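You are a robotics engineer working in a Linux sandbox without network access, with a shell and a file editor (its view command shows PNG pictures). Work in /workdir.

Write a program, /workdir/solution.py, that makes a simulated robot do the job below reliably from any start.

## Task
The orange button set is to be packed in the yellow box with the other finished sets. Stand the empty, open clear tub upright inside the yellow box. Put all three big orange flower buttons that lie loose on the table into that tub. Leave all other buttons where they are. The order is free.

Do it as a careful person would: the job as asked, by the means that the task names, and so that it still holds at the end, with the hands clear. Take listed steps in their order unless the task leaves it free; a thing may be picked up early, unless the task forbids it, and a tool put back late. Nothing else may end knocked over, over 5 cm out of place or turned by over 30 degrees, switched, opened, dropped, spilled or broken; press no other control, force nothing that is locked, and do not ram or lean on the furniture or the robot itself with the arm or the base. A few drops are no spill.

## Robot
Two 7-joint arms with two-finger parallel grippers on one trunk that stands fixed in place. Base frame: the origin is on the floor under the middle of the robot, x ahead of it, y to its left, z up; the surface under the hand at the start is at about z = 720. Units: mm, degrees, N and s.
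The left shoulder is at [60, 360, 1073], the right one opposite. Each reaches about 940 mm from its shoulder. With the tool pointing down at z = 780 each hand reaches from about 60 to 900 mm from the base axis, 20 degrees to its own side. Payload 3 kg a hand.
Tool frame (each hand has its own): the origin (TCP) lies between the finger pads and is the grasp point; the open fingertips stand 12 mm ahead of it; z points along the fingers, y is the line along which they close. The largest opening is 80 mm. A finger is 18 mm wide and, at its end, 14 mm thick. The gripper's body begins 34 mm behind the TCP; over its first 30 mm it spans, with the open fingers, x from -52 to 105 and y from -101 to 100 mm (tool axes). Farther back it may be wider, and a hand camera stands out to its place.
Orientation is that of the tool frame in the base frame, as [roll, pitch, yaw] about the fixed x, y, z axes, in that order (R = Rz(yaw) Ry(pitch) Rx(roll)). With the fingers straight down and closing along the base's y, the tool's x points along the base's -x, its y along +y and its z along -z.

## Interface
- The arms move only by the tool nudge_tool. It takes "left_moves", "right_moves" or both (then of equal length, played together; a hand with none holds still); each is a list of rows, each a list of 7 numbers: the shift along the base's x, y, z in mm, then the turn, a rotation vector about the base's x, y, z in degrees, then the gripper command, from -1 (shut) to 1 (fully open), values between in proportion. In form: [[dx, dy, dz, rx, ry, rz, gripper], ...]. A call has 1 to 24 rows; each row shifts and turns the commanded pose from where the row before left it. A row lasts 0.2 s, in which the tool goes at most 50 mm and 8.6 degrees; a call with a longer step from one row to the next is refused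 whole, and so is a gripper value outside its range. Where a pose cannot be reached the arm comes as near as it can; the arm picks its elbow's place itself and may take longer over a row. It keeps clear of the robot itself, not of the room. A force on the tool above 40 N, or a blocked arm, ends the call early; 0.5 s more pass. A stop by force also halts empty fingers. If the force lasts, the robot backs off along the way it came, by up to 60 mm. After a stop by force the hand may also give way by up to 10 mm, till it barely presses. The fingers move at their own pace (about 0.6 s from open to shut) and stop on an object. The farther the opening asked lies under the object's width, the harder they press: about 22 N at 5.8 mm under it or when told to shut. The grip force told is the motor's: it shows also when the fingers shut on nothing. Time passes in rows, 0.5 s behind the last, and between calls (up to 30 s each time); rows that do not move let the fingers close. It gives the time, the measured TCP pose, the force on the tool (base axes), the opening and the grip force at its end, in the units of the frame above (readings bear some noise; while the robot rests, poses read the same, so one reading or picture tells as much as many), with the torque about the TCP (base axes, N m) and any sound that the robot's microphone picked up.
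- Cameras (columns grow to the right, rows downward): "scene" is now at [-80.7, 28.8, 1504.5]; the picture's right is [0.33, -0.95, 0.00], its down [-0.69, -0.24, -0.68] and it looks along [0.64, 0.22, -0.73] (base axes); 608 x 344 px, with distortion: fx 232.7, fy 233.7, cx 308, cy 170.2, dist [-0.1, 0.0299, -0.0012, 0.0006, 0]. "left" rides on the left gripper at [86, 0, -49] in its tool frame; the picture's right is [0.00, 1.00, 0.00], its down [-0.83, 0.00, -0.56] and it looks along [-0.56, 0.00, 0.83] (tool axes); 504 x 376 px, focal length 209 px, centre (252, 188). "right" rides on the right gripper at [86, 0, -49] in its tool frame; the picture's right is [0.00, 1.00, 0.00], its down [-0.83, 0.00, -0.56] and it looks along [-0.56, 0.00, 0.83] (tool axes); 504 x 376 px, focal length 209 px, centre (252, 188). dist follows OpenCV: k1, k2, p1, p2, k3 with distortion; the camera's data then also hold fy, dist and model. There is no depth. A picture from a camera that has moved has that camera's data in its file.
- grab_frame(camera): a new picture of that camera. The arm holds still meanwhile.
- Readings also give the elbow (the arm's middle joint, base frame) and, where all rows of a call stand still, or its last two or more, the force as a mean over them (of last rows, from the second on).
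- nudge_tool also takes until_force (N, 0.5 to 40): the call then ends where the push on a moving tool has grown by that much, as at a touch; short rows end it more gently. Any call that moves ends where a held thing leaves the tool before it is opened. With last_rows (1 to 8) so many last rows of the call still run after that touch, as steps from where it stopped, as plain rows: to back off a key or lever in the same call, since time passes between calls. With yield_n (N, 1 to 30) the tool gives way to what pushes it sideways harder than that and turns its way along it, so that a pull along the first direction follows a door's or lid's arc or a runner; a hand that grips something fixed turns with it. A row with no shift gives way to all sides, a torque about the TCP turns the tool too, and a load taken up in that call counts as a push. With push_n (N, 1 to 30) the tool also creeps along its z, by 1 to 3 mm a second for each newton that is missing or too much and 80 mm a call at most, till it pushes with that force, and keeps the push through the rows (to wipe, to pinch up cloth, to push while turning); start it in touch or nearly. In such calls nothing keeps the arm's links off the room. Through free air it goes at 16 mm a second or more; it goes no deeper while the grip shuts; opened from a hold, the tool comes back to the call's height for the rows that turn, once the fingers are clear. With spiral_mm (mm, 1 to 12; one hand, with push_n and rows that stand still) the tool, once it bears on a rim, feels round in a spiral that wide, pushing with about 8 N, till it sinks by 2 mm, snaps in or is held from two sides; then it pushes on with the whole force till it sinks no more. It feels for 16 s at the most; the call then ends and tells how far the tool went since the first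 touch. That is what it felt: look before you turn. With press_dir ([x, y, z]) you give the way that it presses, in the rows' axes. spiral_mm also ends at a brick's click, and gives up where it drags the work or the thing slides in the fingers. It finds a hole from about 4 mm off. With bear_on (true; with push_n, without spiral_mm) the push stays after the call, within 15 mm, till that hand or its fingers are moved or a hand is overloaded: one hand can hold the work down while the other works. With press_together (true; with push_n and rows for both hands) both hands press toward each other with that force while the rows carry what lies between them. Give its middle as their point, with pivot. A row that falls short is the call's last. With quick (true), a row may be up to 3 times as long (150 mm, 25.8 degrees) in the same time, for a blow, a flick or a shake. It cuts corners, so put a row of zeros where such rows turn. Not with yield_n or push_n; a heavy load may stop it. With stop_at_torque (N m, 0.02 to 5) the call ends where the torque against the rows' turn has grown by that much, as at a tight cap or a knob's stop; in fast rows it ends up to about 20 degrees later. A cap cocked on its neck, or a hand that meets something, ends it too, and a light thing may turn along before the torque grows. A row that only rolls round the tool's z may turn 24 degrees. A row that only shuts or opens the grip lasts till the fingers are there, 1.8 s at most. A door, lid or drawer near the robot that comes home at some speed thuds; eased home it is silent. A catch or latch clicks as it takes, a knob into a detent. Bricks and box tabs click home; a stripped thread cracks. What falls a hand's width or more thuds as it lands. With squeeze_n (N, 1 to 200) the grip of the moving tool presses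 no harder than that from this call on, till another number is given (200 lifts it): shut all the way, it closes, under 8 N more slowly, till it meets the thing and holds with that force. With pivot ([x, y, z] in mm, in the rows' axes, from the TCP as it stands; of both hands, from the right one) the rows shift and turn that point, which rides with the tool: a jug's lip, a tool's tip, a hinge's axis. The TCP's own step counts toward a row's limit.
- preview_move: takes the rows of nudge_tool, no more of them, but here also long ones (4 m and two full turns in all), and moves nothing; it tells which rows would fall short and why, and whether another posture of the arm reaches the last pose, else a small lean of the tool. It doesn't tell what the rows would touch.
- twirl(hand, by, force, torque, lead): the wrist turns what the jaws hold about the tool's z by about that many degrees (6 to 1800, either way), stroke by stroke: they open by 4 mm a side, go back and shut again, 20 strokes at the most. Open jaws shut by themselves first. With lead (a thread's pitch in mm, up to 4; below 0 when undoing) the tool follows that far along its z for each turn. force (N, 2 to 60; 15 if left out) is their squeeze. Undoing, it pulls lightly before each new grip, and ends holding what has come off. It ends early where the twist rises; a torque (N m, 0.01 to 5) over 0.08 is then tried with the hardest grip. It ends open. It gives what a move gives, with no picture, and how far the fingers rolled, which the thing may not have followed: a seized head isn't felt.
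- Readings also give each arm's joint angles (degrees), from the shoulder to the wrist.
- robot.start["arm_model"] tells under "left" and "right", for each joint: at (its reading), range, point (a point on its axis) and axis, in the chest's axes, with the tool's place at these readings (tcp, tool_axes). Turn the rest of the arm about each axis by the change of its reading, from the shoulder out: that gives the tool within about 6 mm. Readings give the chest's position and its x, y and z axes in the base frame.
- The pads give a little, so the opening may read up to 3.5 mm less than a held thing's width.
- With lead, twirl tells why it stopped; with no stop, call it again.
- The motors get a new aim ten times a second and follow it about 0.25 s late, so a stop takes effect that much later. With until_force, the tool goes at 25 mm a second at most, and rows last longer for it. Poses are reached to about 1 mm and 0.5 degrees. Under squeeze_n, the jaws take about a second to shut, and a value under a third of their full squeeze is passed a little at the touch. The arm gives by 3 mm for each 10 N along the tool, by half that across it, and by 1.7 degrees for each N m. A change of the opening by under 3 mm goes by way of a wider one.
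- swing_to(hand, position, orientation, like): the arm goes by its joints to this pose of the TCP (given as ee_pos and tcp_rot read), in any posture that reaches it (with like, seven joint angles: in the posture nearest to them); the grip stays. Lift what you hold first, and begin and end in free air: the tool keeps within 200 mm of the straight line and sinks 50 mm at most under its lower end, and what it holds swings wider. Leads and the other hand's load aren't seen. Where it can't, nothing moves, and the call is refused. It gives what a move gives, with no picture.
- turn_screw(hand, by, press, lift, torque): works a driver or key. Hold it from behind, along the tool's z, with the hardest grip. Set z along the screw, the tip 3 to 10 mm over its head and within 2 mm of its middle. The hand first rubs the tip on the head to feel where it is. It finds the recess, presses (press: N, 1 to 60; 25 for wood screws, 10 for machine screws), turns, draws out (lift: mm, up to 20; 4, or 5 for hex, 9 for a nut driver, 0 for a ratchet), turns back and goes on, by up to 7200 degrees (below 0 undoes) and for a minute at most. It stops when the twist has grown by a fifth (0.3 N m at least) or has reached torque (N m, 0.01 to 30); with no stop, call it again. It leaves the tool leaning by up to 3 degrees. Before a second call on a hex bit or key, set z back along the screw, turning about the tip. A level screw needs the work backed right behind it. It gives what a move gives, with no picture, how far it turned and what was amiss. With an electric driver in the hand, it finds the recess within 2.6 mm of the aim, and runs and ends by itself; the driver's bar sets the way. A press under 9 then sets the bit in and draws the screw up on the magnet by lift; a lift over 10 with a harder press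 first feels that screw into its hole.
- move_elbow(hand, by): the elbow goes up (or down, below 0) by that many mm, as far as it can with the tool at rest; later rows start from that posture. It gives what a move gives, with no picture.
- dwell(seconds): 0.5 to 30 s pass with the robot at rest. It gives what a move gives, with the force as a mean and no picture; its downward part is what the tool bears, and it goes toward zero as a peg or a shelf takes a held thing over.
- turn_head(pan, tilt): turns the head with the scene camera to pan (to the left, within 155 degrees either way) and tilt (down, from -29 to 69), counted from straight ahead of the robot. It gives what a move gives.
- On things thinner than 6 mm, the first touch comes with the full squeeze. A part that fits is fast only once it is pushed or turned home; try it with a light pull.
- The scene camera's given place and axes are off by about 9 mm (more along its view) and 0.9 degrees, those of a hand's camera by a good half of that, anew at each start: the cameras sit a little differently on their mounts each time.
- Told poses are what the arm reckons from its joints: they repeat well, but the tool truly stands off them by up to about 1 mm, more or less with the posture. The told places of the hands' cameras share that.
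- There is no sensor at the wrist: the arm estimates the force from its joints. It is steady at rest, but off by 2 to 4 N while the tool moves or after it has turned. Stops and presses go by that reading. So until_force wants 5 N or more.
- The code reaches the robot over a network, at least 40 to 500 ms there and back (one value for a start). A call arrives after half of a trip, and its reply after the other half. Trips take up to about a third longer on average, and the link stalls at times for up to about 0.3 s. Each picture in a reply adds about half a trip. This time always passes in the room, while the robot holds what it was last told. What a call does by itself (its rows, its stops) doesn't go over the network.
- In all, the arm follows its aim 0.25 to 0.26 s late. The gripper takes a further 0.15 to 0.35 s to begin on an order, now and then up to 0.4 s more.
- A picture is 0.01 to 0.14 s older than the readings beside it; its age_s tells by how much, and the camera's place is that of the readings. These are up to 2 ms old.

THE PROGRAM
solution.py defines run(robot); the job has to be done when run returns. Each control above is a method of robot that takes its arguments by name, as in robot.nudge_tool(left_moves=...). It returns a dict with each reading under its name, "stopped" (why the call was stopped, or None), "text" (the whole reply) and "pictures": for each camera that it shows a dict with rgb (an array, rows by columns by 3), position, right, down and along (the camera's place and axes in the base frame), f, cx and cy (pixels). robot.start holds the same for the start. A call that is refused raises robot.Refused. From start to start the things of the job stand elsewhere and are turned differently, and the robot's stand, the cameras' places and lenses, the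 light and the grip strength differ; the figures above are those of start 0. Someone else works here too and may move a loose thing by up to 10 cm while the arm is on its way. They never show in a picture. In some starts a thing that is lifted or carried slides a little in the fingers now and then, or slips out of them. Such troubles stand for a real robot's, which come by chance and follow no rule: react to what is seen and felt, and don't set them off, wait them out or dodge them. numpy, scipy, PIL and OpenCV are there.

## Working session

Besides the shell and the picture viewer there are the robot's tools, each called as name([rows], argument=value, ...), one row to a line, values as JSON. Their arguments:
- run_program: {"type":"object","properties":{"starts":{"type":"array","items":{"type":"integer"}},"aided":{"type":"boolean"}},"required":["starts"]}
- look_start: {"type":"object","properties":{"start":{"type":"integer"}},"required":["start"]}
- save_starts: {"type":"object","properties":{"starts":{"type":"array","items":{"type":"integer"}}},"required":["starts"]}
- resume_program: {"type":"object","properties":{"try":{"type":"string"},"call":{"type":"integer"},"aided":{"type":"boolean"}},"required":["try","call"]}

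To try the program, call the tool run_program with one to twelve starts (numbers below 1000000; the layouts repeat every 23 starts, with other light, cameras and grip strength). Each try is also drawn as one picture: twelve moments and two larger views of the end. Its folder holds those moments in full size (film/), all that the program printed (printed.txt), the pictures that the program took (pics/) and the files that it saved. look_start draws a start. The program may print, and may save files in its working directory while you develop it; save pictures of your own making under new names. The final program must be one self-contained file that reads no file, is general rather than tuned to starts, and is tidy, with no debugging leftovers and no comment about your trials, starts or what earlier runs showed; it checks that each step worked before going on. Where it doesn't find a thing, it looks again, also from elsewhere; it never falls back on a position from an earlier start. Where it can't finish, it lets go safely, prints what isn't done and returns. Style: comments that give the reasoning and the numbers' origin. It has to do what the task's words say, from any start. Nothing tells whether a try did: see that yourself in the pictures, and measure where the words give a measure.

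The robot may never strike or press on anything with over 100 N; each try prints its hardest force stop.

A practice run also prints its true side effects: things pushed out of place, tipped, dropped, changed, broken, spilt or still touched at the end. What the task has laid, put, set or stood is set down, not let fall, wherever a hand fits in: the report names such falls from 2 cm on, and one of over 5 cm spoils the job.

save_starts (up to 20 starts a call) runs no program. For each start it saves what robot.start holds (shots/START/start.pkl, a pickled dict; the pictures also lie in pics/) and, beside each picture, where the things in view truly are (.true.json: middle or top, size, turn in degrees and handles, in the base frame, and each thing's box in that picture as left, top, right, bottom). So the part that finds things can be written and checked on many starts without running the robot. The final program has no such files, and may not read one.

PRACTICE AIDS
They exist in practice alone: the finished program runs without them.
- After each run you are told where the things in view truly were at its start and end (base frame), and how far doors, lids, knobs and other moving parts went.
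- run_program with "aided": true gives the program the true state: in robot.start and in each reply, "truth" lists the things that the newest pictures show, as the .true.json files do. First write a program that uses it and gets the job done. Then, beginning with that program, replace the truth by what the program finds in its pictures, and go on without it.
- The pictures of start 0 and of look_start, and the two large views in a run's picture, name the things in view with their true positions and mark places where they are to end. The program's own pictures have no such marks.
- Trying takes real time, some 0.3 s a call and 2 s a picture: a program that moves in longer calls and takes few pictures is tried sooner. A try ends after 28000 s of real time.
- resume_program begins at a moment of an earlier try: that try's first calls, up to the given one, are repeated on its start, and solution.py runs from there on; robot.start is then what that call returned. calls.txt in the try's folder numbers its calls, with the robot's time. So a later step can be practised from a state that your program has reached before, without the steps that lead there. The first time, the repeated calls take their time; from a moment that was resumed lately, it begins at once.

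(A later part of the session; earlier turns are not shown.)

run_program(starts=[101,202,303,404,505,606,707,808,909,1010], aided=false)

```text
start 101: the program ran to its end; ended at 202 s after 112 calls; force stops 1, the hardest at 40 N; side effects: none; picture: runs/025_start101/film.png
truly, at the start (base frame, mm): sorting tub middle [545.0, -214.0, 740.0], turned 51.0 degrees; yellow box top [668.0, 104.0, 722.0], turned -87.0 degrees; 20 mm spare flower button middle [330.0, -212.0, 722.0], turned 22.0 degrees; 20 mm spare flower button middle [401.0, 73.0, 722.0], turned -159.0 degrees; 20 mm spare flower button middle [356.0, -128.0, 722.0], turned -16.0 degrees; yellow box middle [668.0, 104.0, 761.0], turned -87.0 degrees; 12 mm button middle [603.0, 103.0, 724.0], turned -69.0 degrees; 12 mm button middle [603.0, 116.0, 724.0], turned -81.0 degrees; 12 mm button middle [626.0, 106.0, 729.0], turned -75.0 degrees; 12 mm button middle [622.0, 119.0, 729.0], turned -60.0 degrees; 12 mm button middle [614.0, 108.0, 724.0], turned -89.0 degrees; 12 mm button middle [611.0, 125.0, 724.0], turned -68.0 degrees; pink button bag middle [626.0, 100.0, 724.0], its own corners [[607.0, 146.0, 725.0], [577.0, 104.0, 727.0], [640.0, 59.0, 723.0], [670.0, 101.0, 723.0]], 100% lying open; grey button bag middle [638.0, 102.0, 727.0], its own corners [[649.0, 150.0, 724.0], [600.0, 133.0, 732.0], [625.0, 60.0, 727.0], [674.0, 77.0, 722.0]], 100% lying open; silver button bag middle [661.0, 93.0, 732.0], its own corners [[710.0, 85.0, 731.0], [690.0, 131.0, 744.0], [619.0, 103.0, 736.0], [638.0, 57.0, 724.0]], 100% lying open; empty zip bag middle [618.0, -19.0, 723.0], its own corners [[595.0, 25.0, 720.0], [569.0, -20.0, 721.0], [636.0, -59.0, 723.0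], [663.0, -14.0, 723.0]], 100% lying open
truly, at the end (base frame, mm): sorting tub middle [667.0, 118.0, 754.0], turned 94.0 degrees; yellow box top [668.0, 104.0, 722.0], turned -87.0 degrees; 20 mm spare flower button middle [657.0, 123.0, 738.0], turned 73.0 degrees; 20 mm spare flower button middle [676.0, 104.0, 739.0], turned -158.0 degrees; 20 mm spare flower button middle [675.0, 136.0, 738.0], turned -13.0 degrees; 15 mm flower button middle [601.0, -484.0, 733.0], turned -57.0 degrees; 12.5 mm button middle [571.0, -434.0, 722.0], turned -70.0 degrees; 15 mm domed button middle [585.0, -539.0, 727.0], turned -26.0 degrees; 15 mm button middle [598.0, -526.0, 730.0], turned 48.0 degrees; 12.5 mm domed button middle [604.0, -504.0, 730.0], turned 135.0 degrees; 12.5 mm button middle [566.0, -393.0, 722.0], turned -50.0 degrees; 15 mm flower button middle [619.0, -513.0, 733.0], turned -81.0 degrees; 15 mm flower button middle [615.0, -524.0, 730.0], turned 102.0 degrees; 12.5 mm button middle [592.0, -412.0, 722.0], turned -90.0 degrees; 15 mm button middle [631.0, -486.0, 730.0], turned 103.0 degrees; mixed button tub middle [643.0, -517.0, 745.0], turned -93.0 degrees
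Looking again, as the fingers did not get hold of a button
Done.

start 202: the program ran to its end; ended at 178 s after 91 calls; force stops 0; side effects: none; picture: runs/025_start202/film.png
truly, at the start (base frame, mm): sorting tub middle [378.0, -9.0, 740.0], turned -153.0 degrees; yellow box top [668.0, 154.0, 722.0], turned -87.0 degrees; 20 mm spare flower button middle [699.0, -284.0, 722.0], turned 163.0 degrees; 20 mm spare flower button middle [545.0, -96.0, 722.0], turned 89.0 degrees; 20 mm spare flower button middle [589.0, -170.0, 722.0], turned 46.0 degrees; 12.5 mm button middle [566.0, -343.0, 722.0], turned -50.0 degrees; 18 mm spare button middle [480.0, -240.0, 722.0], turned -90.0 degrees; 12.5 mm button middle [592.0, -362.0, 722.0], turned -90.0 degrees; 12.5 mm button middle [571.0, -384.0, 722.0], turned -70.0 degrees; unzipped bag middle [649.0, -227.0, 721.0], its own corners [[669.0, -182.0, 721.0], [617.0, -189.0, 720.0], [628.0, -266.0, 721.0], [679.0, -259.0, 721.0]], 100% lying open; 15 mm flower button middle [601.0, -434.0, 733.0], turned -57.0 degrees; 12.5 mm flower button middle [587.0, -437.0, 728.0], turned -12.0 degrees; 12.5 mm button middle [610.0, -443.0, 729.0], turned -85.0 degrees; 12.5 mm domed button middle [593.0, -448.0, 727.0], turned 167.0 degrees; 15 mm button middle [631.0, -436.0, 730.0], turned 103.0 degrees; 12.5 mm domed button middle [604.0, -454.0, 730.0], turned 135.0 degrees
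truly, at the end (base frame, mm): sorting tub middle [666.0, 164.0, 755.0], turned -87.0 degrees; yellow box top [668.0, 154.0, 722.0], turned -87.0 degrees; 20 mm spare flower button middle [674.0, 184.0, 738.0], turned 166.0 degrees; 20 mm spare flower button middle [657.0, 163.0, 738.0], turned -157.0 degrees; 20 mm spare flower button middle [676.0, 148.0, 739.0], turned 48.0 degrees; 15 mm domed button middle [585.0, -489.0, 727.0], turned -26.0 degrees; 15 mm button middle [598.0, -476.0, 730.0], turned 48.0 degrees; 15 mm domed button middle [599.0, -487.0, 729.0], turned 84.0 degrees; 15 mm flower button middle [601.0, -434.0, 733.0], turned -57.0 degrees; 12.5 mm domed button middle [593.0, -448.0, 727.0], turned 167.0 degrees; 12.5 mm domed button middle [604.0, -454.0, 730.0], turned 135.0 degrees; 15 mm flower button middle [615.0, -474.0, 730.0], turned 102.0 degrees; 15 mm flower button middle [619.0, -463.0, 733.0], turned -81.0 degrees; 12.5 mm button middle [571.0, -384.0, 722.0], turned -70.0 degrees; 12.5 mm button middle [631.0, -458.0, 733.0], turned 28.0 degrees; 15 mm flower button middle [631.0, -477.0, 731.0], turned -61.0 degrees
Done.

start 303: the program ran to its end; ended at 253 s after 137 calls; force stops 0; side effects: none; picture: runs/025_start303/film.png
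truly, at the start (base frame, mm): sorting tub middle [422.0, -212.0, 740.0], turned -72.0 degrees; yellow box top [671.0, 176.0, 722.0], turned -88.0 degrees; 20 mm spare flower button middle [744.0, -253.0, 722.0], turned 0.0 degrees; 20 mm spare flower button middle [435.0, 119.0, 722.0], turned -12.0 degrees; 20 mm spare flower button middle [449.0, -358.0, 722.0], turned -32.0 degrees; 18 mm spare button middle [530.0, -240.0, 722.0], turned -90.0 degrees; 12.5 mm button middle [616.0, -343.0, 722.0], turned -50.0 degrees; yellow box middle [671.0, 176.0, 761.0], turned -88.0 degrees; 12.5 mm button middle [642.0, -362.0, 722.0], turned -90.0 degrees; 15 mm flower button middle [651.0, -434.0, 733.0], turned -57.0 degrees; pink button bag middle [629.0, 173.0, 724.0], its own corners [[611.0, 219.0, 724.0], [580.0, 177.0, 727.0], [642.0, 131.0, 723.0], [673.0, 172.0, 723.0]], 100% lying open; grey button bag middle [641.0, 174.0, 727.0], its own corners [[653.0, 222.0, 724.0], [604.0, 206.0, 732.0], [627.0, 132.0, 727.0], [676.0, 148.0, 722.0]], 100% lying open; silver button bag middle [664.0, 164.0, 732.0], its own corners [[712.0, 154.0, 730.0], [695.0, 201.0, 743.0], [622.0, 176.0, 736.0], [640.0, 129.0, 724.0]], 100% lying open; 15 mm button middle [648.0, -476.0, 730.0], turned 48.0 degrees; 15 mm domed button middle [635.0, -489.0, 727.0], turned -26.0 degrees; orange button bag middle [661.0, 188.0, 728.0], its own corners [[709.0, 181.0, 722.0], [689.0, 228.0, 726.0], [619.0, 198.0, 734.0], [638.0, 151.0, 729.0]], 100% lying open
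truly, at the end (base frame, mm): sorting tub middle [670.0, 193.0, 754.0], turned -88.0 degrees; yellow box top [671.0, 176.0, 722.0], turned -88.0 degrees; 20 mm spare flower button middle [679.0, 192.0, 738.0], turned 2.0 degrees; 20 mm spare flower button middle [661.0, 208.0, 736.0], turned -34.0 degrees; 20 mm spare flower button middle [661.0, 176.0, 738.0], turned 20.0 degrees; 15 mm domed button middle [635.0, -489.0, 727.0], turned -26.0 degrees; 15 mm button middle [648.0, -476.0, 730.0], turned 48.0 degrees; 12.5 mm button middle [621.0, -384.0, 722.0], turned -70.0 degrees; 12.5 mm button middle [616.0, -343.0, 722.0], turned -50.0 degrees; 15 mm flower button middle [681.0, -477.0, 731.0], turned -61.0 degrees; mixed button tub middle [693.0, -467.0, 745.0], turned -93.0 degrees; mixed button tub lid middle [697.0, -463.0, 723.0], turned -93.0 degrees; 18 mm spare button middle [530.0, -240.0, 722.0], turned -90.0 degrees; 12 mm button middle [614.0, 198.0, 724.0], turned -69.0 degrees; 12 mm button middle [633.0, 201.0, 727.0], turned -54.0 degrees; 12 mm button middle [607.0, 188.0, 724.0], turned -82.0 degrees
Looking again, as the right hand lost what it held
Looking again, as the right hand lost what it held
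Done.

start 404: the program ran to its end; ended at 157 s after 88 calls; force stops 0; side effects: none; picture: runs/025_start404/film.png
truly, at the start (base frame, mm): sorting tub middle [257.0, 5.0, 740.0], turned -117.0 degrees; yellow box top [618.0, 204.0, 722.0], turned -87.0 degrees; 20 mm spare flower button middle [412.0, 38.0, 722.0], turned -35.0 degrees; 20 mm spare flower button middle [392.0, 239.0, 722.0], turned 166.0 degrees; 20 mm spare flower button middle [497.0, -171.0, 722.0], turned 108.0 degrees; yellow box middle [618.0, 204.0, 761.0], turned -87.0 degrees; 12 mm button middle [572.0, 219.0, 729.0], turned -60.0 degrees; 12 mm button middle [580.0, 229.0, 727.0], turned -53.0 degrees; 12 mm button middle [561.0, 225.0, 724.0], turned -68.0 degrees; 12 mm button middle [553.0, 215.0, 724.0], turned -81.0 degrees; 12 mm button middle [584.0, 215.0, 729.0], turned -59.0 degrees; 12 mm button middle [576.0, 206.0, 729.0], turned -75.0 degrees; 12 mm button middle [553.0, 203.0, 724.0], turned -69.0 degrees; 12 mm button middle [564.0, 208.0, 724.0], turned -89.0 degrees; unzipped bag middle [599.0, -177.0, 721.0], its own corners [[619.0, -132.0, 721.0], [567.0, -139.0, 720.0], [578.0, -216.0, 721.0], [629.0, -209.0, 721.0]], 100% lying open; grey button bag middle [588.0, 202.0, 727.0], its own corners [[599.0, 250.0, 724.0], [550.0, 233.0, 732.0], [575.0, 160.0, 727.0], [624.0, 176.0, 722.0]], 100% lying open
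truly, at the end (base frame, mm): sorting tub middle [617.0, 221.0, 754.0], turned -87.0 degrees; yellow box top [618.0, 204.0, 722.0], turned -87.0 degrees; 20 mm spare flower button middle [627.0, 206.0, 739.0], turned -41.0 degrees; 20 mm spare flower button middle [622.0, 235.0, 738.0], turned 159.0 degrees; 20 mm spare flower button middle [608.0, 220.0, 738.0], turned 73.0 degrees; 15 mm domed button middle [535.0, -439.0, 727.0], turned -26.0 degrees; 12.5 mm flower button middle [555.0, -447.0, 730.0], turned 52.0 degrees; 15 mm button middle [548.0, -426.0, 730.0], turned 48.0 degrees; 15 mm domed button middle [549.0, -438.0, 729.0], turned 84.0 degrees; 12.5 mm button middle [558.0, -435.0, 730.0], turned -54.0 degrees; 15 mm flower button middle [565.0, -424.0, 730.0], turned 102.0 degrees; 12.5 mm domed button middle [554.0, -404.0, 730.0], turned 135.0 degrees; 15 mm flower button middle [568.0, -413.0, 733.0], turned -81.0 degrees; 12.5 mm domed button middle [543.0, -398.0, 727.0], turned 167.0 degrees; 12.5 mm button middle [570.0, -434.0, 728.0], turned -97.0 degrees; 15 mm flower button middle [551.0, -384.0, 733.0], turned -57.0 degrees
Done.

start 505: the program ran to its end; ended at 184 s after 105 calls; force stops 0; side effects: none; picture: runs/025_start505/film.png
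truly, at the start (base frame, mm): sorting tub middle [379.0, -224.0, 740.0], turned -26.0 degrees; yellow box top [668.0, 154.0, 722.0], turned -87.0 degrees; 20 mm spare flower button middle [706.0, -206.0, 722.0], turned -131.0 degrees; 20 mm spare flower button middle [476.0, -105.0, 722.0], turned 75.0 degrees; yellow box middle [668.0, 154.0, 761.0], turned -87.0 degrees; 15 mm flower button middle [601.0, -434.0, 733.0], turned -57.0 degrees; silver button bag middle [661.0, 143.0, 732.0], its own corners [[710.0, 135.0, 731.0], [690.0, 181.0, 744.0], [619.0, 153.0, 736.0], [638.0, 107.0, 724.0]], 100% lying open; 12 mm domed button middle [659.0, 148.0, 732.0], turned -78.0 degrees; 12 mm domed button middle [669.0, 152.0, 732.0], turned -78.0 degrees; 12 mm button middle [626.0, 156.0, 729.0], turned -75.0 degrees; 12 mm button middle [637.0, 152.0, 729.0], turned -74.0 degrees; 12 mm button middle [634.0, 166.0, 729.0], turned -59.0 degrees; 12 mm domed button middle [657.0, 137.0, 729.0], turned -78.0 degrees; 12 mm button middle [622.0, 169.0, 729.0], turned -60.0 degrees; 12 mm domed button middle [679.0, 144.0, 731.0], turned -74.0 degrees; 12.5 mm button middle [571.0, -384.0, 722.0], turned -70.0 degrees
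truly, at the end (base frame, mm): sorting tub middle [668.0, 167.0, 755.0], turned 93.0 degrees; yellow box top [668.0, 154.0, 722.0], turned -87.0 degrees; 20 mm spare flower button middle [659.0, 164.0, 738.0], turned -167.0 degrees; 20 mm spare flower button middle [677.0, 184.0, 738.0], turned -8.0 degrees; 20 mm spare flower button middle [678.0, 151.0, 739.0], turned 78.0 degrees; 15 mm domed button middle [585.0, -489.0, 727.0], turned -26.0 degrees; 15 mm button middle [598.0, -476.0, 730.0], turned 48.0 degrees; 15 mm flower button middle [601.0, -434.0, 733.0], turned -57.0 degrees; 12.5 mm domed button middle [604.0, -454.0, 730.0], turned 135.0 degrees; 15 mm flower button middle [619.0, -463.0, 733.0], turned -81.0 degrees; 12.5 mm button middle [571.0, -384.0, 722.0], turned -70.0 degrees; 15 mm flower button middle [631.0, -477.0, 731.0], turned -61.0 degrees; mixed button tub middle [643.0, -467.0, 745.0], turned -93.0 degrees; 15 mm button middle [631.0, -436.0, 730.0], turned 103.0 degrees; 15 mm button middle [641.0, -448.0, 732.0], turned -117.0 degrees; 12.5 mm button middle [566.0, -343.0, 722.0], turned -50.0 degrees
Done.

start 606: the program ran to its end; ended at 219 s after 126 calls; force stops 0; side effects: none; picture: runs/025_start606/film.png
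truly, at the start (base frame, mm): sorting tub middle [370.0, -137.0, 740.0], turned -92.0 degrees; yellow box top [718.0, 154.0, 722.0], turned -87.0 degrees; 20 mm spare flower button middle [519.0, -204.0, 722.0], turned 147.0 degrees; 20 mm spare flower button middle [488.0, -203.0, 722.0], turned -132.0 degrees; yellow box middle [718.0, 154.0, 761.0], turned -87.0 degrees; 12 mm button middle [653.0, 166.0, 724.0], turned -81.0 degrees; 12 mm button middle [672.0, 169.0, 729.0], turned -60.0 degrees; 12 mm button middle [663.0, 145.0, 724.0], turned -64.0 degrees; pink button bag middle [676.0, 150.0, 724.0], its own corners [[657.0, 196.0, 725.0], [627.0, 154.0, 727.0], [690.0, 109.0, 723.0], [720.0, 151.0, 723.0]], 100% lying open; grey button bag middle [688.0, 152.0, 727.0], its own corners [[699.0, 200.0, 724.0], [650.0, 183.0, 732.0], [675.0, 110.0, 727.0], [724.0, 127.0, 722.0]], 100% lying open; silver button bag middle [711.0, 143.0, 732.0], its own corners [[760.0, 135.0, 731.0], [740.0, 181.0, 744.0], [669.0, 153.0, 736.0], [688.0, 107.0, 724.0]], 100% lying open; orange button bag middle [708.0, 167.0, 728.0], its own corners [[756.0, 161.0, 722.0], [735.0, 207.0, 726.0], [665.0, 175.0, 734.0], [686.0, 128.0, 729.0]], 100% lying open; empty zip bag middle [668.0, 31.0, 723.0], its own corners [[645.0, 75.0, 720.0], [619.0, 30.0, 721.0], [686.0, -9.0, 723.0], [713.0, 36.0, 723.0]], 100% lying open; empty zip bag middle [662.0, 24.0, 722.0], its own corners [[616.0, 40.0, 720.0], [627.0, -11.0, 721.0], [703.0, 7.0, 723.0], [692.0, 57.0, 723.0]], 100% lying open; empty zip bag middle [688.0, 32.0, 721.0], its own corners [[691.0, 81.0, 721.0], [646.0, 57.0, 720.0], [682.0, -12.0, 721.0], [728.0, 12.0, 721.0]], 100% lying open; empty zip bag middle [705.0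, 36.0, 721.0], its own corners [[659.0, 18.0, 720.0], [700.0, -14.0, 720.0], [747.0, 49.0, 720.0], [706.0, 80.0, 721.0]], 100% lying open
truly, at the end (base frame, mm): sorting tub middle [716.0, 167.0, 754.0], turned -86.0 degrees; yellow box top [718.0, 154.0, 722.0], turned -87.0 degrees; 20 mm spare flower button middle [717.0, 167.0, 738.0], turned 30.0 degrees; 20 mm spare flower button middle [706.0, 150.0, 738.0], turned -104.0 degrees; 20 mm spare flower button middle [704.0, 182.0, 737.0], turned -95.0 degrees; 15 mm domed button middle [635.0, -489.0, 727.0], turned -26.0 degrees; 15 mm button middle [648.0, -476.0, 730.0], turned 48.0 degrees; mixed button tub middle [693.0, -467.0, 745.0], turned -93.0 degrees; mixed button tub lid middle [697.0, -463.0, 723.0], turned -93.0 degrees; 18 mm spare button middle [530.0, -240.0, 722.0], turned -90.0 degrees; unzipped bag middle [699.0, -227.0, 721.0], its own corners [[719.0, -182.0, 721.0], [667.0, -189.0, 720.0], [678.0, -266.0, 721.0], [729.0, -259.0, 721.0]], 100% lying open
Looking again, as the right hand lost what it held
Looking again, as the right hand lost what it held
Done.

start 707: the program ran to its end; ended at 150 s after 88 calls; force stops 0; side effects: none; picture: runs/025_start707/film.png
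truly, at the start (base frame, mm): sorting tub middle [400.0, -4.0, 740.0], turned -95.0 degrees; yellow box top [668.0, 154.0, 722.0], turned -87.0 degrees; 20 mm spare flower button middle [588.0, -163.0, 722.0], turned 116.0 degrees; yellow box middle [668.0, 154.0, 761.0], turned -87.0 degrees; 12.5 mm button middle [566.0, -343.0, 722.0], turned -50.0 degrees; 18 mm spare button middle [480.0, -240.0, 722.0], turned -90.0 degrees; 12.5 mm button middle [571.0, -384.0, 722.0], turned -70.0 degrees; 12.5 mm button middle [592.0, -362.0, 722.0], turned -90.0 degrees; silver button bag middle [661.0, 143.0, 732.0], its own corners [[710.0, 135.0, 731.0], [690.0, 181.0, 744.0], [619.0, 153.0, 736.0], [638.0, 107.0, 724.0]], 100% lying open; 15 mm flower button middle [601.0, -434.0, 733.0], turned -57.0 degrees; 12 mm domed button middle [659.0, 148.0, 732.0], turned -78.0 degrees; 12 mm domed button middle [669.0, 152.0, 732.0], turned -78.0 degrees; 12 mm domed button middle [657.0, 137.0, 729.0], turned -78.0 degrees; 12 mm button middle [626.0, 155.0, 729.0], turned -75.0 degrees; 12 mm button middle [637.0, 152.0, 729.0], turned -74.0 degrees; 12 mm domed button middle [679.0, 144.0, 731.0], turned -74.0 degrees
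truly, at the end (base frame, mm): sorting tub middle [668.0, 165.0, 755.0], turned -86.0 degrees; yellow box top [668.0, 154.0, 722.0], turned -87.0 degrees; 20 mm spare flower button middle [678.0, 151.0, 738.0], turned -90.0 degrees; 20 mm spare flower button middle [661.0, 165.0, 738.0], turned 62.0 degrees; 20 mm spare flower button middle [676.0, 184.0, 739.0], turned 110.0 degrees; 15 mm domed button middle [585.0, -489.0, 727.0], turned -26.0 degrees; 15 mm button middle [598.0, -476.0, 730.0], turned 48.0 degrees; 15 mm flower button middle [601.0, -434.0, 733.0], turned -57.0 degrees; 15 mm flower button middle [618.0, -463.0, 733.0], turned -81.0 degrees; 12.5 mm button middle [571.0, -384.0, 722.0], turned -70.0 degrees; 15 mm flower button middle [631.0, -477.0, 731.0], turned -61.0 degrees; mixed button tub middle [643.0, -467.0, 745.0], turned -93.0 degrees; 15 mm button middle [631.0, -436.0, 730.0], turned 103.0 degrees; 12.5 mm button middle [566.0, -343.0, 722.0], turned -50.0 degrees; 12.5 mm button middle [592.0, -362.0, 722.0], turned -90.0 degrees; mixed button tub lid middle [647.0, -463.0, 723.0], turned -93.0 degrees
Done.

start 808: the program ran to its end; ended at 206 s after 117 calls; force stops 0; side effects: none; picture: runs/025_start808/film.png
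truly, at the start (base frame, mm): sorting tub middle [417.0, 14.0, 740.0], turned -112.0 degrees; yellow box top [590.0, 170.0, 722.0], turned 94.0 degrees; 20 mm spare flower button middle [446.0, -82.0, 722.0], turned 158.0 degrees; 20 mm spare flower button middle [382.0, 141.0, 722.0], turned 65.0 degrees; 20 mm spare flower button middle [245.0, -46.0, 722.0], turned 65.0 degrees; yellow box middle [590.0, 170.0, 761.0], turned 94.0 degrees; 12 mm button middle [540.0, 168.0, 733.0], turned 104.0 degrees; 12 mm button middle [544.0, 179.0, 731.0], turned 91.0 degrees; green button bag middle [543.0, 169.0, 732.0], its own corners [[569.0, 128.0, 738.0], [592.0, 173.0, 729.0], [522.0, 208.0, 726.0], [499.0, 163.0, 736.0]], 100% lying open; 12 mm button middle [555.0, 176.0, 731.0], turned 93.0 degrees; 12 mm button middle [558.0, 165.0, 733.0], turned 112.0 degrees; 12 mm button middle [554.0, 154.0, 735.0], turned 94.0 degrees; 12 mm flower button middle [525.0, 169.0, 729.0], turned 122.0 degrees; 12 mm flower button middle [524.0, 180.0, 727.0], turned 110.0 degrees; 12 mm domed button middle [573.0, 191.0, 729.0], turned 104.0 degrees; 12 mm button middle [568.0, 171.0, 730.0], turned 112.0 degrees
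truly, at the end (base frame, mm): sorting tub middle [594.0, 158.0, 755.0], turned -86.0 degrees; yellow box top [590.0, 170.0, 722.0], turned 94.0 degrees; 20 mm spare flower button middle [635.0, 178.0, 744.0], turned 99.0 degrees; 20 mm spare flower button middle [625.0, 158.0, 737.0], turned 117.0 degrees; 20 mm spare flower button middle [640.0, 147.0, 743.0], turned 113.0 degrees; 15 mm domed button middle [585.0, -489.0, 727.0], turned -26.0 degrees; 15 mm button middle [598.0, -476.0, 730.0], turned 48.0 degrees; 15 mm domed button middle [599.0, -488.0, 729.0], turned 84.0 degrees; 15 mm flower button middle [601.0, -434.0, 733.0], turned -57.0 degrees; 12.5 mm domed button middle [604.0, -454.0, 730.0], turned 135.0 degrees; 15 mm flower button middle [615.0, -474.0, 730.0], turned 102.0 degrees; 15 mm flower button middle [618.0, -463.0, 733.0], turned -81.0 degrees; 12.5 mm button middle [571.0, -384.0, 722.0], turned -70.0 degrees; 12.5 mm button middle [631.0, -459.0, 733.0], turned 28.0 degrees; 15 mm flower button middle [631.0, -477.0, 731.0], turned -61.0 degrees; mixed button tub middle [643.0, -467.0, 745.0], turned -93.0 degrees
Not done: 2 of the 3 orange buttons not seen in the tub

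start 909: the program ran to its end; ended at 180 s after 110 calls; force stops 2, the hardest at 40 N; side effects: none; picture: runs/025_start909/film.png
truly, at the start (base frame, mm): sorting tub middle [421.0, -4.0, 740.0], turned -42.0 degrees; yellow box top [668.0, 154.0, 722.0], turned -87.0 degrees; 20 mm spare flower button middle [418.0, -159.0, 722.0], turned 168.0 degrees; 20 mm spare flower button middle [422.0, 140.0, 722.0], turned -70.0 degrees; 20 mm spare flower button middle [505.0, -169.0, 722.0], turned -55.0 degrees; 18 mm spare button middle [480.0, -240.0, 722.0], turned -90.0 degrees; 12.5 mm button middle [566.0, -343.0, 722.0], turned -50.0 degrees; unzipped bag middle [649.0, -227.0, 721.0], its own corners [[669.0, -182.0, 721.0], [617.0, -189.0, 720.0], [628.0, -266.0, 721.0], [679.0, -259.0, 721.0]], 100% lying open; 12.5 mm button middle [592.0, -362.0, 722.0], turned -90.0 degrees; yellow box middle [668.0, 154.0, 761.0], turned -87.0 degrees; 12.5 mm button middle [571.0, -384.0, 722.0], turned -70.0 degrees; 12 mm button middle [630.0, 179.0, 727.0], turned -53.0 degrees; 12 mm button middle [622.0, 169.0, 729.0], turned -60.0 degrees; 12 mm button middle [641.0, 182.0, 725.0], turned -75.0 degrees; empty zip bag middle [646.0, -42.0, 721.0], its own corners [[601.0, -61.0, 721.0], [644.0, -91.0, 721.0], [688.0, -27.0, 721.0], [646.0, 3.0, 724.0]], 100% lying open; 12 mm button middle [626.0, 155.0, 729.0], turned -75.0 degrees
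truly, at the end (base frame, mm): sorting tub middle [668.0, 169.0, 754.0], turned -87.0 degrees; yellow box top [668.0, 154.0, 722.0], turned -87.0 degrees; 20 mm spare flower button middle [678.0, 166.0, 739.0], turned 178.0 degrees; 20 mm spare flower button middle [660.0, 153.0, 739.0], turned -87.0 degrees; 20 mm spare flower button middle [657.0, 184.0, 737.0], turned -104.0 degrees; 15 mm domed button middle [585.0, -489.0, 727.0], turned -26.0 degrees; 15 mm button middle [598.0, -476.0, 730.0], turned 48.0 degrees; 15 mm flower button middle [601.0, -434.0, 733.0], turned -57.0 degrees; 12.5 mm domed button middle [604.0, -454.0, 730.0], turned 135.0 degrees; 15 mm flower button middle [615.0, -474.0, 730.0], turned 102.0 degrees; 15 mm flower button middle [618.0, -463.0, 733.0], turned -81.0 degrees; 12.5 mm button middle [571.0, -384.0, 722.0], turned -70.0 degrees; 15 mm flower button middle [631.0, -477.0, 731.0], turned -61.0 degrees; mixed button tub middle [643.0, -467.0, 745.0], turned -93.0 degrees; 15 mm button middle [631.0, -436.0, 730.0], turned 103.0 degrees; 12.5 mm button middle [566.0, -343.0, 722.0], turned -50.0 degrees
Looking again, as the fingers did not get hold of a button
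Done.

start 1010: the program ran to its end; ended at 177 s after 90 calls; force stops 0; side effects: none; picture: runs/025_start1010/film.png
truly, at the start (base frame, mm): sorting tub middle [390.0, -198.0, 740.0], turned 8.0 degrees; yellow box top [668.0, 154.0, 722.0], turned -87.0 degrees; 20 mm spare flower button middle [661.0, -107.0, 722.0], turned 180.0 degrees; 20 mm spare flower button middle [282.0, -56.0, 722.0], turned 85.0 degrees; 20 mm spare flower button middle [453.0, -111.0, 722.0], turned 139.0 degrees; yellow box middle [668.0, 154.0, 761.0], turned -87.0 degrees; 12 mm button middle [613.0, 145.0, 724.0], turned -64.0 degrees; 12.5 mm button middle [566.0, -343.0, 722.0], turned -50.0 degrees; pink button bag middle [626.0, 150.0, 724.0], its own corners [[607.0, 196.0, 725.0], [577.0, 154.0, 727.0], [640.0, 109.0, 723.0], [670.0, 151.0, 723.0]], 100% lying open; 12.5 mm button middle [592.0, -362.0, 722.0], turned -90.0 degrees; grey button bag middle [638.0, 152.0, 727.0], its own corners [[649.0, 200.0, 724.0], [600.0, 183.0, 732.0], [625.0, 110.0, 727.0], [674.0, 127.0, 722.0]], 100% lying open; 12.5 mm button middle [571.0, -384.0, 722.0], turned -70.0 degrees; silver button bag middle [661.0, 143.0, 732.0], its own corners [[710.0, 135.0, 731.0], [690.0, 181.0, 744.0], [619.0, 153.0, 736.0], [638.0, 107.0, 724.0]], 100% lying open; 15 mm flower button middle [601.0, -434.0, 733.0], turned -57.0 degrees; 12 mm domed button middle [669.0, 152.0, 732.0], turned -78.0 degrees; empty zip bag middle [618.0, 31.0, 723.0], its own corners [[595.0, 75.0, 720.0], [569.0, 30.0, 721.0], [636.0, -9.0, 723.0], [663.0, 36.0, 723.0]], 100% lying open
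truly, at the end (base frame, mm): sorting tub middle [668.0, 170.0, 754.0], turned 93.0 degrees; yellow box top [668.0, 154.0, 722.0], turned -87.0 degrees; 20 mm spare flower button middle [658.0, 169.0, 738.0], turned -87.0 degrees; 20 mm spare flower button middle [678.0, 186.0, 738.0], turned 78.0 degrees; 20 mm spare flower button middle [675.0, 150.0, 739.0], turned 149.0 degrees; 15 mm domed button middle [585.0, -489.0, 727.0], turned -26.0 degrees; 15 mm button middle [598.0, -476.0, 730.0], turned 48.0 degrees; 15 mm flower button middle [601.0, -434.0, 733.0], turned -57.0 degrees; 12.5 mm domed button middle [604.0, -454.0, 730.0], turned 135.0 degrees; 15 mm flower button middle [615.0, -474.0, 730.0], turned 102.0 degrees; 15 mm flower button middle [619.0, -463.0, 733.0], turned -81.0 degrees; 12.5 mm button middle [571.0, -384.0, 722.0], turned -70.0 degrees; 15 mm flower button middle [631.0, -477.0, 731.0], turned -61.0 degrees; mixed button tub middle [643.0, -467.0, 745.0], turned -93.0 degrees; 12.5 mm domed button middle [640.0, -495.0, 734.0], turned -161.0 degrees; 15 mm button middle [631.0, -436.0, 730.0], turned 103.0 degrees
Done.
```

```bash
cd /workdir/runs/025_start808; ls; ls pics | tr '\n' ' ' | sed 's/[0-9]*_[a-z]*.json//g'; echo; tail -50 calls.txt | cut -c1-170
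```

```text
calls.txt
film
film.png
pics
printed.txt
solution.py
 000_left.png  000_right.png  000_scene.png  003_left.png  006_left.png  010_right.png  012_right.png  015_right.png  017_right.png  021_left.png  024_left.png  026_left.png  029_left.png  033_right.png  042_right.png  049_right.png  052_right.png  060_right.png  068_right.png  071_right.png  079_right.png  087_right.png  091_left.png  098_left.png  106_left.png  109_left.png  112_left.png  115_left.png  118_right.png  121_right.png  123_right.png  125_right.png  128_right.png  131_left.png  133_left.png  136_left.png  138_left.png  140_left.png 
68 115.3 s nudge_tool
69 115.4 s grab_frame
70 120.7 s nudge_tool
71 124.6 s nudge_tool
72 124.8 s grab_frame
73 126.4 s nudge_tool
74 128.9 s nudge_tool
75 130.4 s nudge_tool
76 131.5 s nudge_tool
77 134.0 s nudge_tool
78 134.2 s grab_frame
79 135.6 s nudge_tool
80 140.7 s nudge_tool
81 142.0 s nudge_tool
82 144.1 s nudge_tool
83 145.0 s nudge_tool
84 146.7 s nudge_tool
85 146.8 s grab_frame
86 148.4 s nudge_tool
87 148.6 s grab_frame
88 152.6 s nudge_tool
89 155.6 s nudge_tool
90 155.8 s grab_frame
91 158.0 s nudge_tool
92 158.2 s grab_frame
93 161.2 s nudge_tool
94 163.3 s nudge_tool
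95 163.5 s grab_frame
96 166.3 s nudge_tool
97 166.5 s grab_frame
98 169.3 s nudge_tool
99 169.5 s grab_frame
100 172.5 s nudge_tool
101 172.7 s grab_frame
102 175.8 s nudge_tool
103 176.0 s grab_frame
104 178.4 s nudge_tool
105 181.7 s nudge_tool
106 181.9 s grab_frame
107 184.7 s nudge_tool
108 184.9 s grab_frame
109 187.6 s nudge_tool
110 187.8 s grab_frame
111 195.5 s nudge_tool
112 195.7 s grab_frame
113 197.2 s nudge_tool
114 197.4 s grab_frame
115 201.3 s nudge_tool
116 205.0 s nudge_tool
117 206.1 s nudge_tool
```

View /workdir/runs/025_start808/film.png

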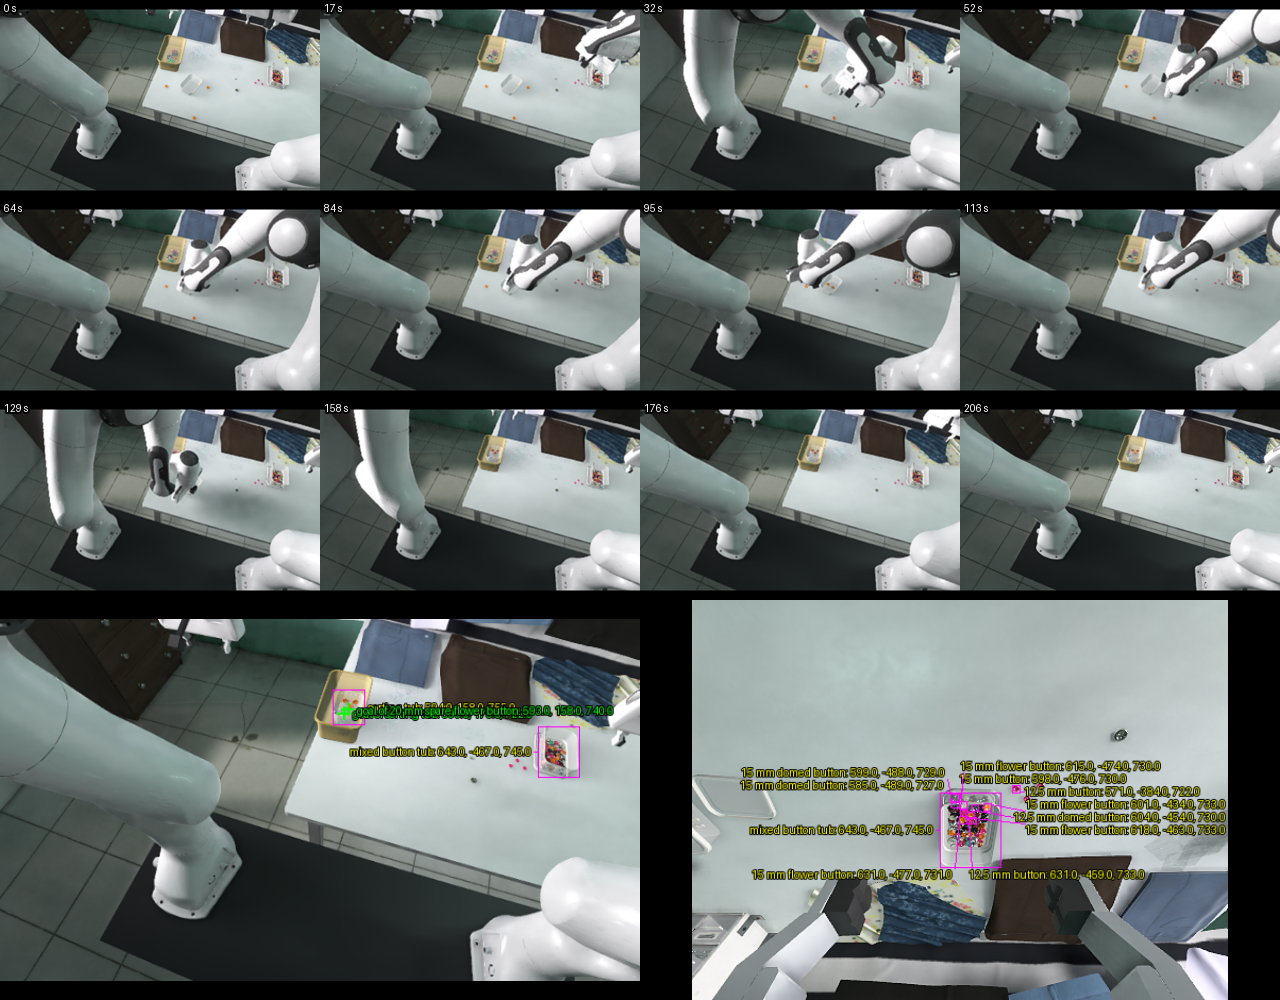

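```bash
cd /workdir/runs/025_start808; python3 - <<'E'
from PIL import Image
n=['087_right','091_left','098_left','106_left','109_left','140_left']
M=Image.new('RGB',(504*3,376*2))
for k,x in enumerate(n): M.paste(Image.open(f'pics/{x}.png'),(k%3*504,k//3*376))
M.save('/workdir/dev/a.png')
E
cat pics/098_left.json; ls film
```

```text
{"position": [532.4, 240.2, 901.9], "right": [0.9923, 0.0657, 0.1058], "down": [-0.0044, -0.8306, 0.5569], "along": [0.1245, -0.553, -0.8239], "f": 208.8, "cx": 252.0, "cy": 188.0, "age_s": 0.033}00_0s.png
01_17s.png
02_32s.png
03_52s.png
04_64s.png
05_84s.png
06_95s.png
07_113s.png
08_129s.png
09_158s.png
10_176s.png
11_206s.png
```

View /workdir/dev/a.png

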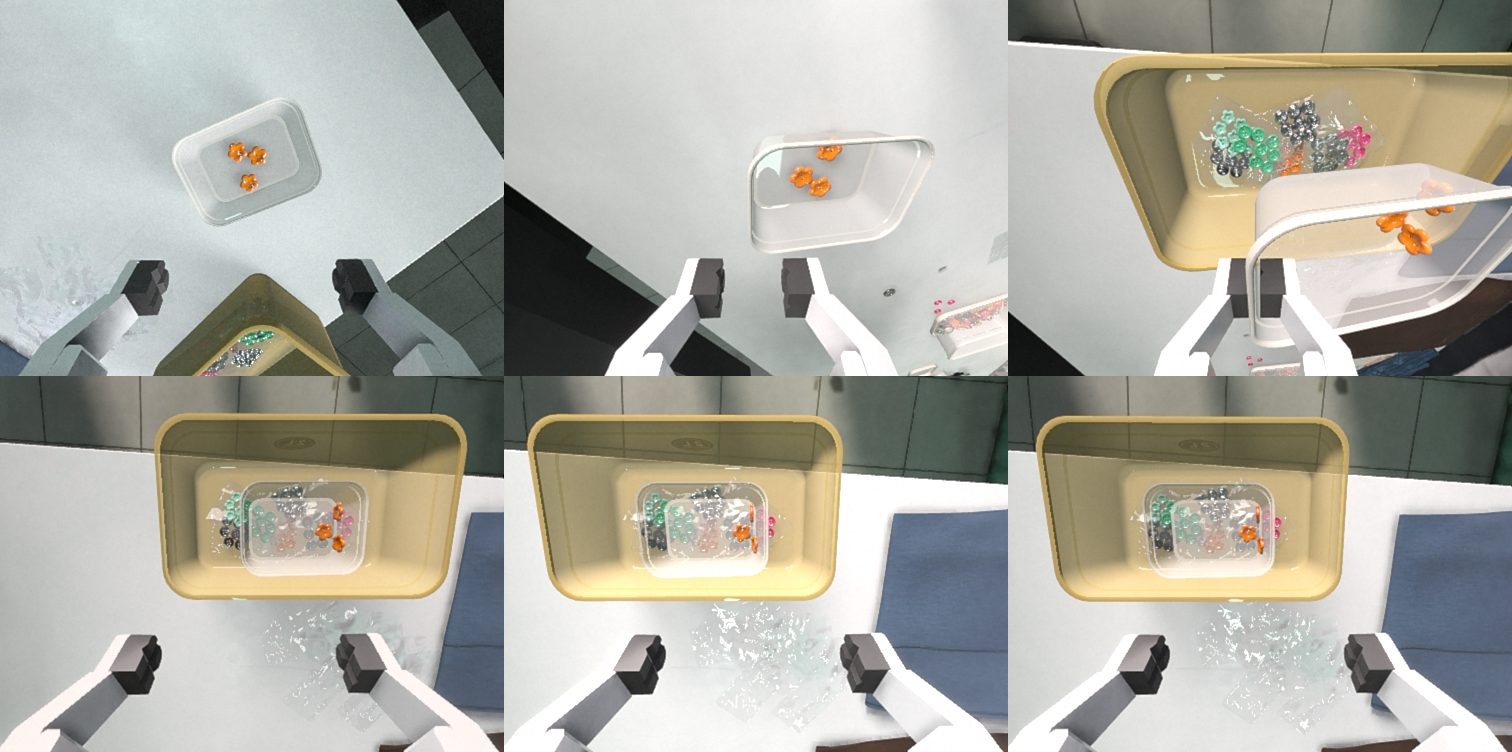

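```bash
cd /workdir; cat > solution.py <<'E'
def run(robot):
    r = robot.grab_frame(camera="left")
    print(robot.start["text"][:900])
    for t in r["truth"]:
        if t["name"].startswith(("sorting", "20 mm")) and "centre" in t:
            print(t["name"], t["centre"], t["yaw"], t["tilt"])
E
```

```text
(no output)
```

resume_program(try="025_start808", call=76, aided=true)

```text
start 808: the program ran to its end; ended at 132 s after 1 calls; force stops 0; side effects: sorting tub is still touched; picture: runs/026_start808/film.png
truly, at the start (base frame, mm): sorting tub middle [417.0, 14.0, 740.0], turned -112.0 degrees; yellow box top [590.0, 170.0, 722.0], turned 94.0 degrees; 20 mm spare flower button middle [446.0, -82.0, 722.0], turned 158.0 degrees; 20 mm spare flower button middle [382.0, 141.0, 722.0], turned 65.0 degrees; 20 mm spare flower button middle [245.0, -46.0, 722.0], turned 65.0 degrees; yellow box middle [590.0, 170.0, 761.0], turned 94.0 degrees; 12 mm button middle [540.0, 168.0, 733.0], turned 104.0 degrees; 12 mm button middle [544.0, 179.0, 731.0], turned 91.0 degrees; green button bag middle [543.0, 169.0, 732.0], its own corners [[569.0, 128.0, 738.0], [592.0, 173.0, 729.0], [522.0, 208.0, 726.0], [499.0, 163.0, 736.0]], 100% lying open; 12 mm button middle [555.0, 176.0, 731.0], turned 93.0 degrees; 12 mm button middle [558.0, 165.0, 733.0], turned 112.0 degrees; 12 mm button middle [554.0, 154.0, 735.0], turned 94.0 degrees; 12 mm flower button middle [525.0, 169.0, 729.0], turned 122.0 degrees; 12 mm flower button middle [524.0, 180.0, 727.0], turned 110.0 degrees; 12 mm domed button middle [573.0, 191.0, 729.0], turned 104.0 degrees; 12 mm button middle [568.0, 171.0, 730.0], turned 112.0 degrees
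truly, at the end (base frame, mm): sorting tub middle [419.0, 14.0, 759.0], turned -111.0 degrees; 20 mm spare flower button middle [432.0, 31.0, 743.0], turned 123.0 degrees; 20 mm spare flower button middle [407.0, 18.0, 743.0], turned 94.0 degrees; 20 mm spare flower button middle [418.0, 1.0, 743.0], turned 124.0 degrees; yellow box middle [590.0, 170.0, 761.0], turned 94.0 degrees; empty zip bag middle [638.0, 32.0, 721.0], its own corners [[641.0, 81.0, 721.0], [596.0, 56.0, 720.0], [632.0, -12.0, 721.0], [678.0, 12.0, 721.0]], 100% lying open; empty zip bag middle [655.0, 35.0, 721.0], its own corners [[609.0, 18.0, 720.0], [650.0, -14.0, 720.0], [697.0, 48.0, 720.0], [656.0, 80.0, 721.0]], 100% lying open; empty zip bag middle [646.0, -42.0, 721.0], its own corners [[601.0, -61.0, 721.0], [644.0, -91.0, 721.0], [688.0, -27.0, 721.0], [646.0, 3.0, 724.0]], 100% lying open; 18 mm spare button middle [480.0, -240.0, 722.0], turned -90.0 degrees; 15 mm domed button middle [585.0, -489.0, 727.0], turned -26.0 degrees; empty zip bag middle [669.0, 34.0, 723.0], its own corners [[655.0, 81.0, 722.0], [621.0, 42.0, 725.0], [680.0, -9.0, 722.0], [714.0, 30.0, 721.0]], 100% lying open; 15 mm button middle [598.0, -476.0, 730.0], turned 48.0 degrees; 15 mm flower button middle [601.0, -434.0, 733.0], turned -57.0 degrees; 12.5 mm domed button middle [604.0, -454.0, 730.0], turned 135.0 degrees; 15 mm flower button middle [618.0, -463.0, 733.0], turned -81.0 degrees; 12.5 mm button middle [571.0, -384.0, 722.0], turned -70.0 degrees
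t: 131.5
left_ee_pos: [370.0, 31.3, 772.8]
left_tcp_rot: [171.0, 0.1, 69.2]
left_wrist_force: [-0.3, -0.8, -0.6]
left_moment: [0.11, -0.12, -0.27]
left_gripper_width: 2.6
left_gripper_force: 31.3
left_joint angles: [43.5, 23.0, -2.7, 146.2, -40.6, 3.1, -29.3]
left_elbow: [207.2, 226.1, 1331.9]
right_ee_pos: [460.9, -479.7, 1000.0]
right_tcp_rot: [-179.7, -0.1, 180.0]
right_wrist_force: [-0.9, 0.0, 1.7]
right_moment: [-0.09, -0.17, -0.09]
right_gripper_width: 79.9
right_gripper_force: 0.0
right_joint angles: [-7.2, -16.9, -9.3, 148.2, -4.0, 48.6, -13.5]
right_elbow: [44.0, -371.1, 1398.9]
left joints allow a turn about the tool's z of: [200.0, -230.0]
chest position: [0.0, -0.1, 1073.0]
chest axes: [[1.0, 0.0, 0.0], [0.0, 1.0, 0.0001], [0.0, -0.0001, 1.0]]
head pan, tilt: [17.1, 62.0]
sorting tub [419.0, 14.0, 759.0] -111.0 1
20 mm spare flower button [432.0, 31.0, 743.0] 123.0 1
20 mm spare flower button [407.0, 18.0, 743.0] 94.0 1
20 mm spare flower button [418.0, 1.0, 743.0] 124.0 1
```

resume_program(try="025_start808", call=77, aided=true)

```text
start 808: the program ran to its end; ended at 134 s after 1 calls; force stops 0; side effects: sorting tub is still touched; picture: runs/027_start808/film.png
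truly, at the start (base frame, mm): sorting tub middle [417.0, 14.0, 740.0], turned -112.0 degrees; yellow box top [590.0, 170.0, 722.0], turned 94.0 degrees; 20 mm spare flower button middle [446.0, -82.0, 722.0], turned 158.0 degrees; 20 mm spare flower button middle [382.0, 141.0, 722.0], turned 65.0 degrees; 20 mm spare flower button middle [245.0, -46.0, 722.0], turned 65.0 degrees; yellow box middle [590.0, 170.0, 761.0], turned 94.0 degrees; 12 mm button middle [540.0, 168.0, 733.0], turned 104.0 degrees; 12 mm button middle [544.0, 179.0, 731.0], turned 91.0 degrees; green button bag middle [543.0, 169.0, 732.0], its own corners [[569.0, 128.0, 738.0], [592.0, 173.0, 729.0], [522.0, 208.0, 726.0], [499.0, 163.0, 736.0]], 100% lying open; 12 mm button middle [555.0, 176.0, 731.0], turned 93.0 degrees; 12 mm button middle [558.0, 165.0, 733.0], turned 112.0 degrees; 12 mm button middle [554.0, 154.0, 735.0], turned 94.0 degrees; 12 mm flower button middle [525.0, 169.0, 729.0], turned 122.0 degrees; 12 mm flower button middle [524.0, 180.0, 727.0], turned 110.0 degrees; 12 mm domed button middle [573.0, 191.0, 729.0], turned 104.0 degrees; 12 mm button middle [568.0, 171.0, 730.0], turned 112.0 degrees
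truly, at the end (base frame, mm): sorting tub middle [594.0, 159.0, 836.0], turned -86.0 degrees; yellow box top [590.0, 170.0, 722.0], turned 94.0 degrees; 20 mm spare flower button middle [634.0, 179.0, 824.0], turned 100.0 degrees; 20 mm spare flower button middle [625.0, 159.0, 818.0], turned 117.0 degrees; 20 mm spare flower button middle [639.0, 148.0, 824.0], turned 114.0 degrees; yellow box middle [590.0, 170.0, 761.0], turned 94.0 degrees; 12 mm button middle [554.0, 154.0, 735.0], turned 94.0 degrees; 12 mm button middle [540.0, 168.0, 733.0], turned 104.0 degrees; 12 mm button middle [565.0, 149.0, 734.0], turned 124.0 degrees; green button bag middle [543.0, 169.0, 732.0], its own corners [[569.0, 128.0, 738.0], [592.0, 173.0, 729.0], [522.0, 208.0, 726.0], [499.0, 163.0, 736.0]], 100% lying open; 12 mm button middle [558.0, 165.0, 733.0], turned 112.0 degrees; 12 mm button middle [569.0, 159.0, 732.0], turned 118.0 degrees; 12 mm flower button middle [535.0, 162.0, 730.0], turned 102.0 degrees; 12 mm flower button middle [547.0, 163.0, 729.0], turned 106.0 degrees; 12 mm button middle [544.0, 179.0, 731.0], turned 91.0 degrees; 12 mm button middle [555.0, 176.0, 731.0], turned 93.0 degrees
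t: 134.0
left_ee_pos: [543.1, 155.0, 852.9]
left_tcp_rot: [173.9, -0.1, 93.7]
left_wrist_force: [-0.3, 1.1, 1.5]
left_moment: [-0.1, -0.01, -0.04]
left_gripper_width: 2.6
left_gripper_force: 31.3
left_joint angles: [13.3, 16.5, 9.0, 136.0, -13.7, 22.8, -52.1]
left_elbow: [221.2, 309.1, 1352.9]
right_ee_pos: [460.9, -479.4, 1000.1]
right_tcp_rot: [-179.7, -0.1, 180.0]
right_wrist_force: [-0.1, 1.0, -0.1]
right_moment: [-0.12, -0.11, 0.04]
right_gripper_width: 79.9
right_gripper_force: 0.0
right_joint angles: [-7.2, -16.9, -9.3, 148.2, -4.0, 48.6, -13.5]
right_elbow: [44.0, -371.1, 1398.9]
left joints allow a turn about the tool's z of: [190.0, -220.0]
chest position: [0.0, 0.1, 1073.0]
chest axes: [[1.0, 0.0, 0.0001], [0.0, 1.0, -0.0001], [-0.0001, 0.0001, 1.0]]
head pan, tilt: [17.1, 62.0]
sorting tub [594.0, 160.0, 836.0] -86.0 4
20 mm spare flower button [634.0, 179.0, 824.0] 100.0 86
20 mm spare flower button [625.0, 159.0, 818.0] 117.0 4
20 mm spare flower button [639.0, 148.0, 824.0] 114.0 74
```

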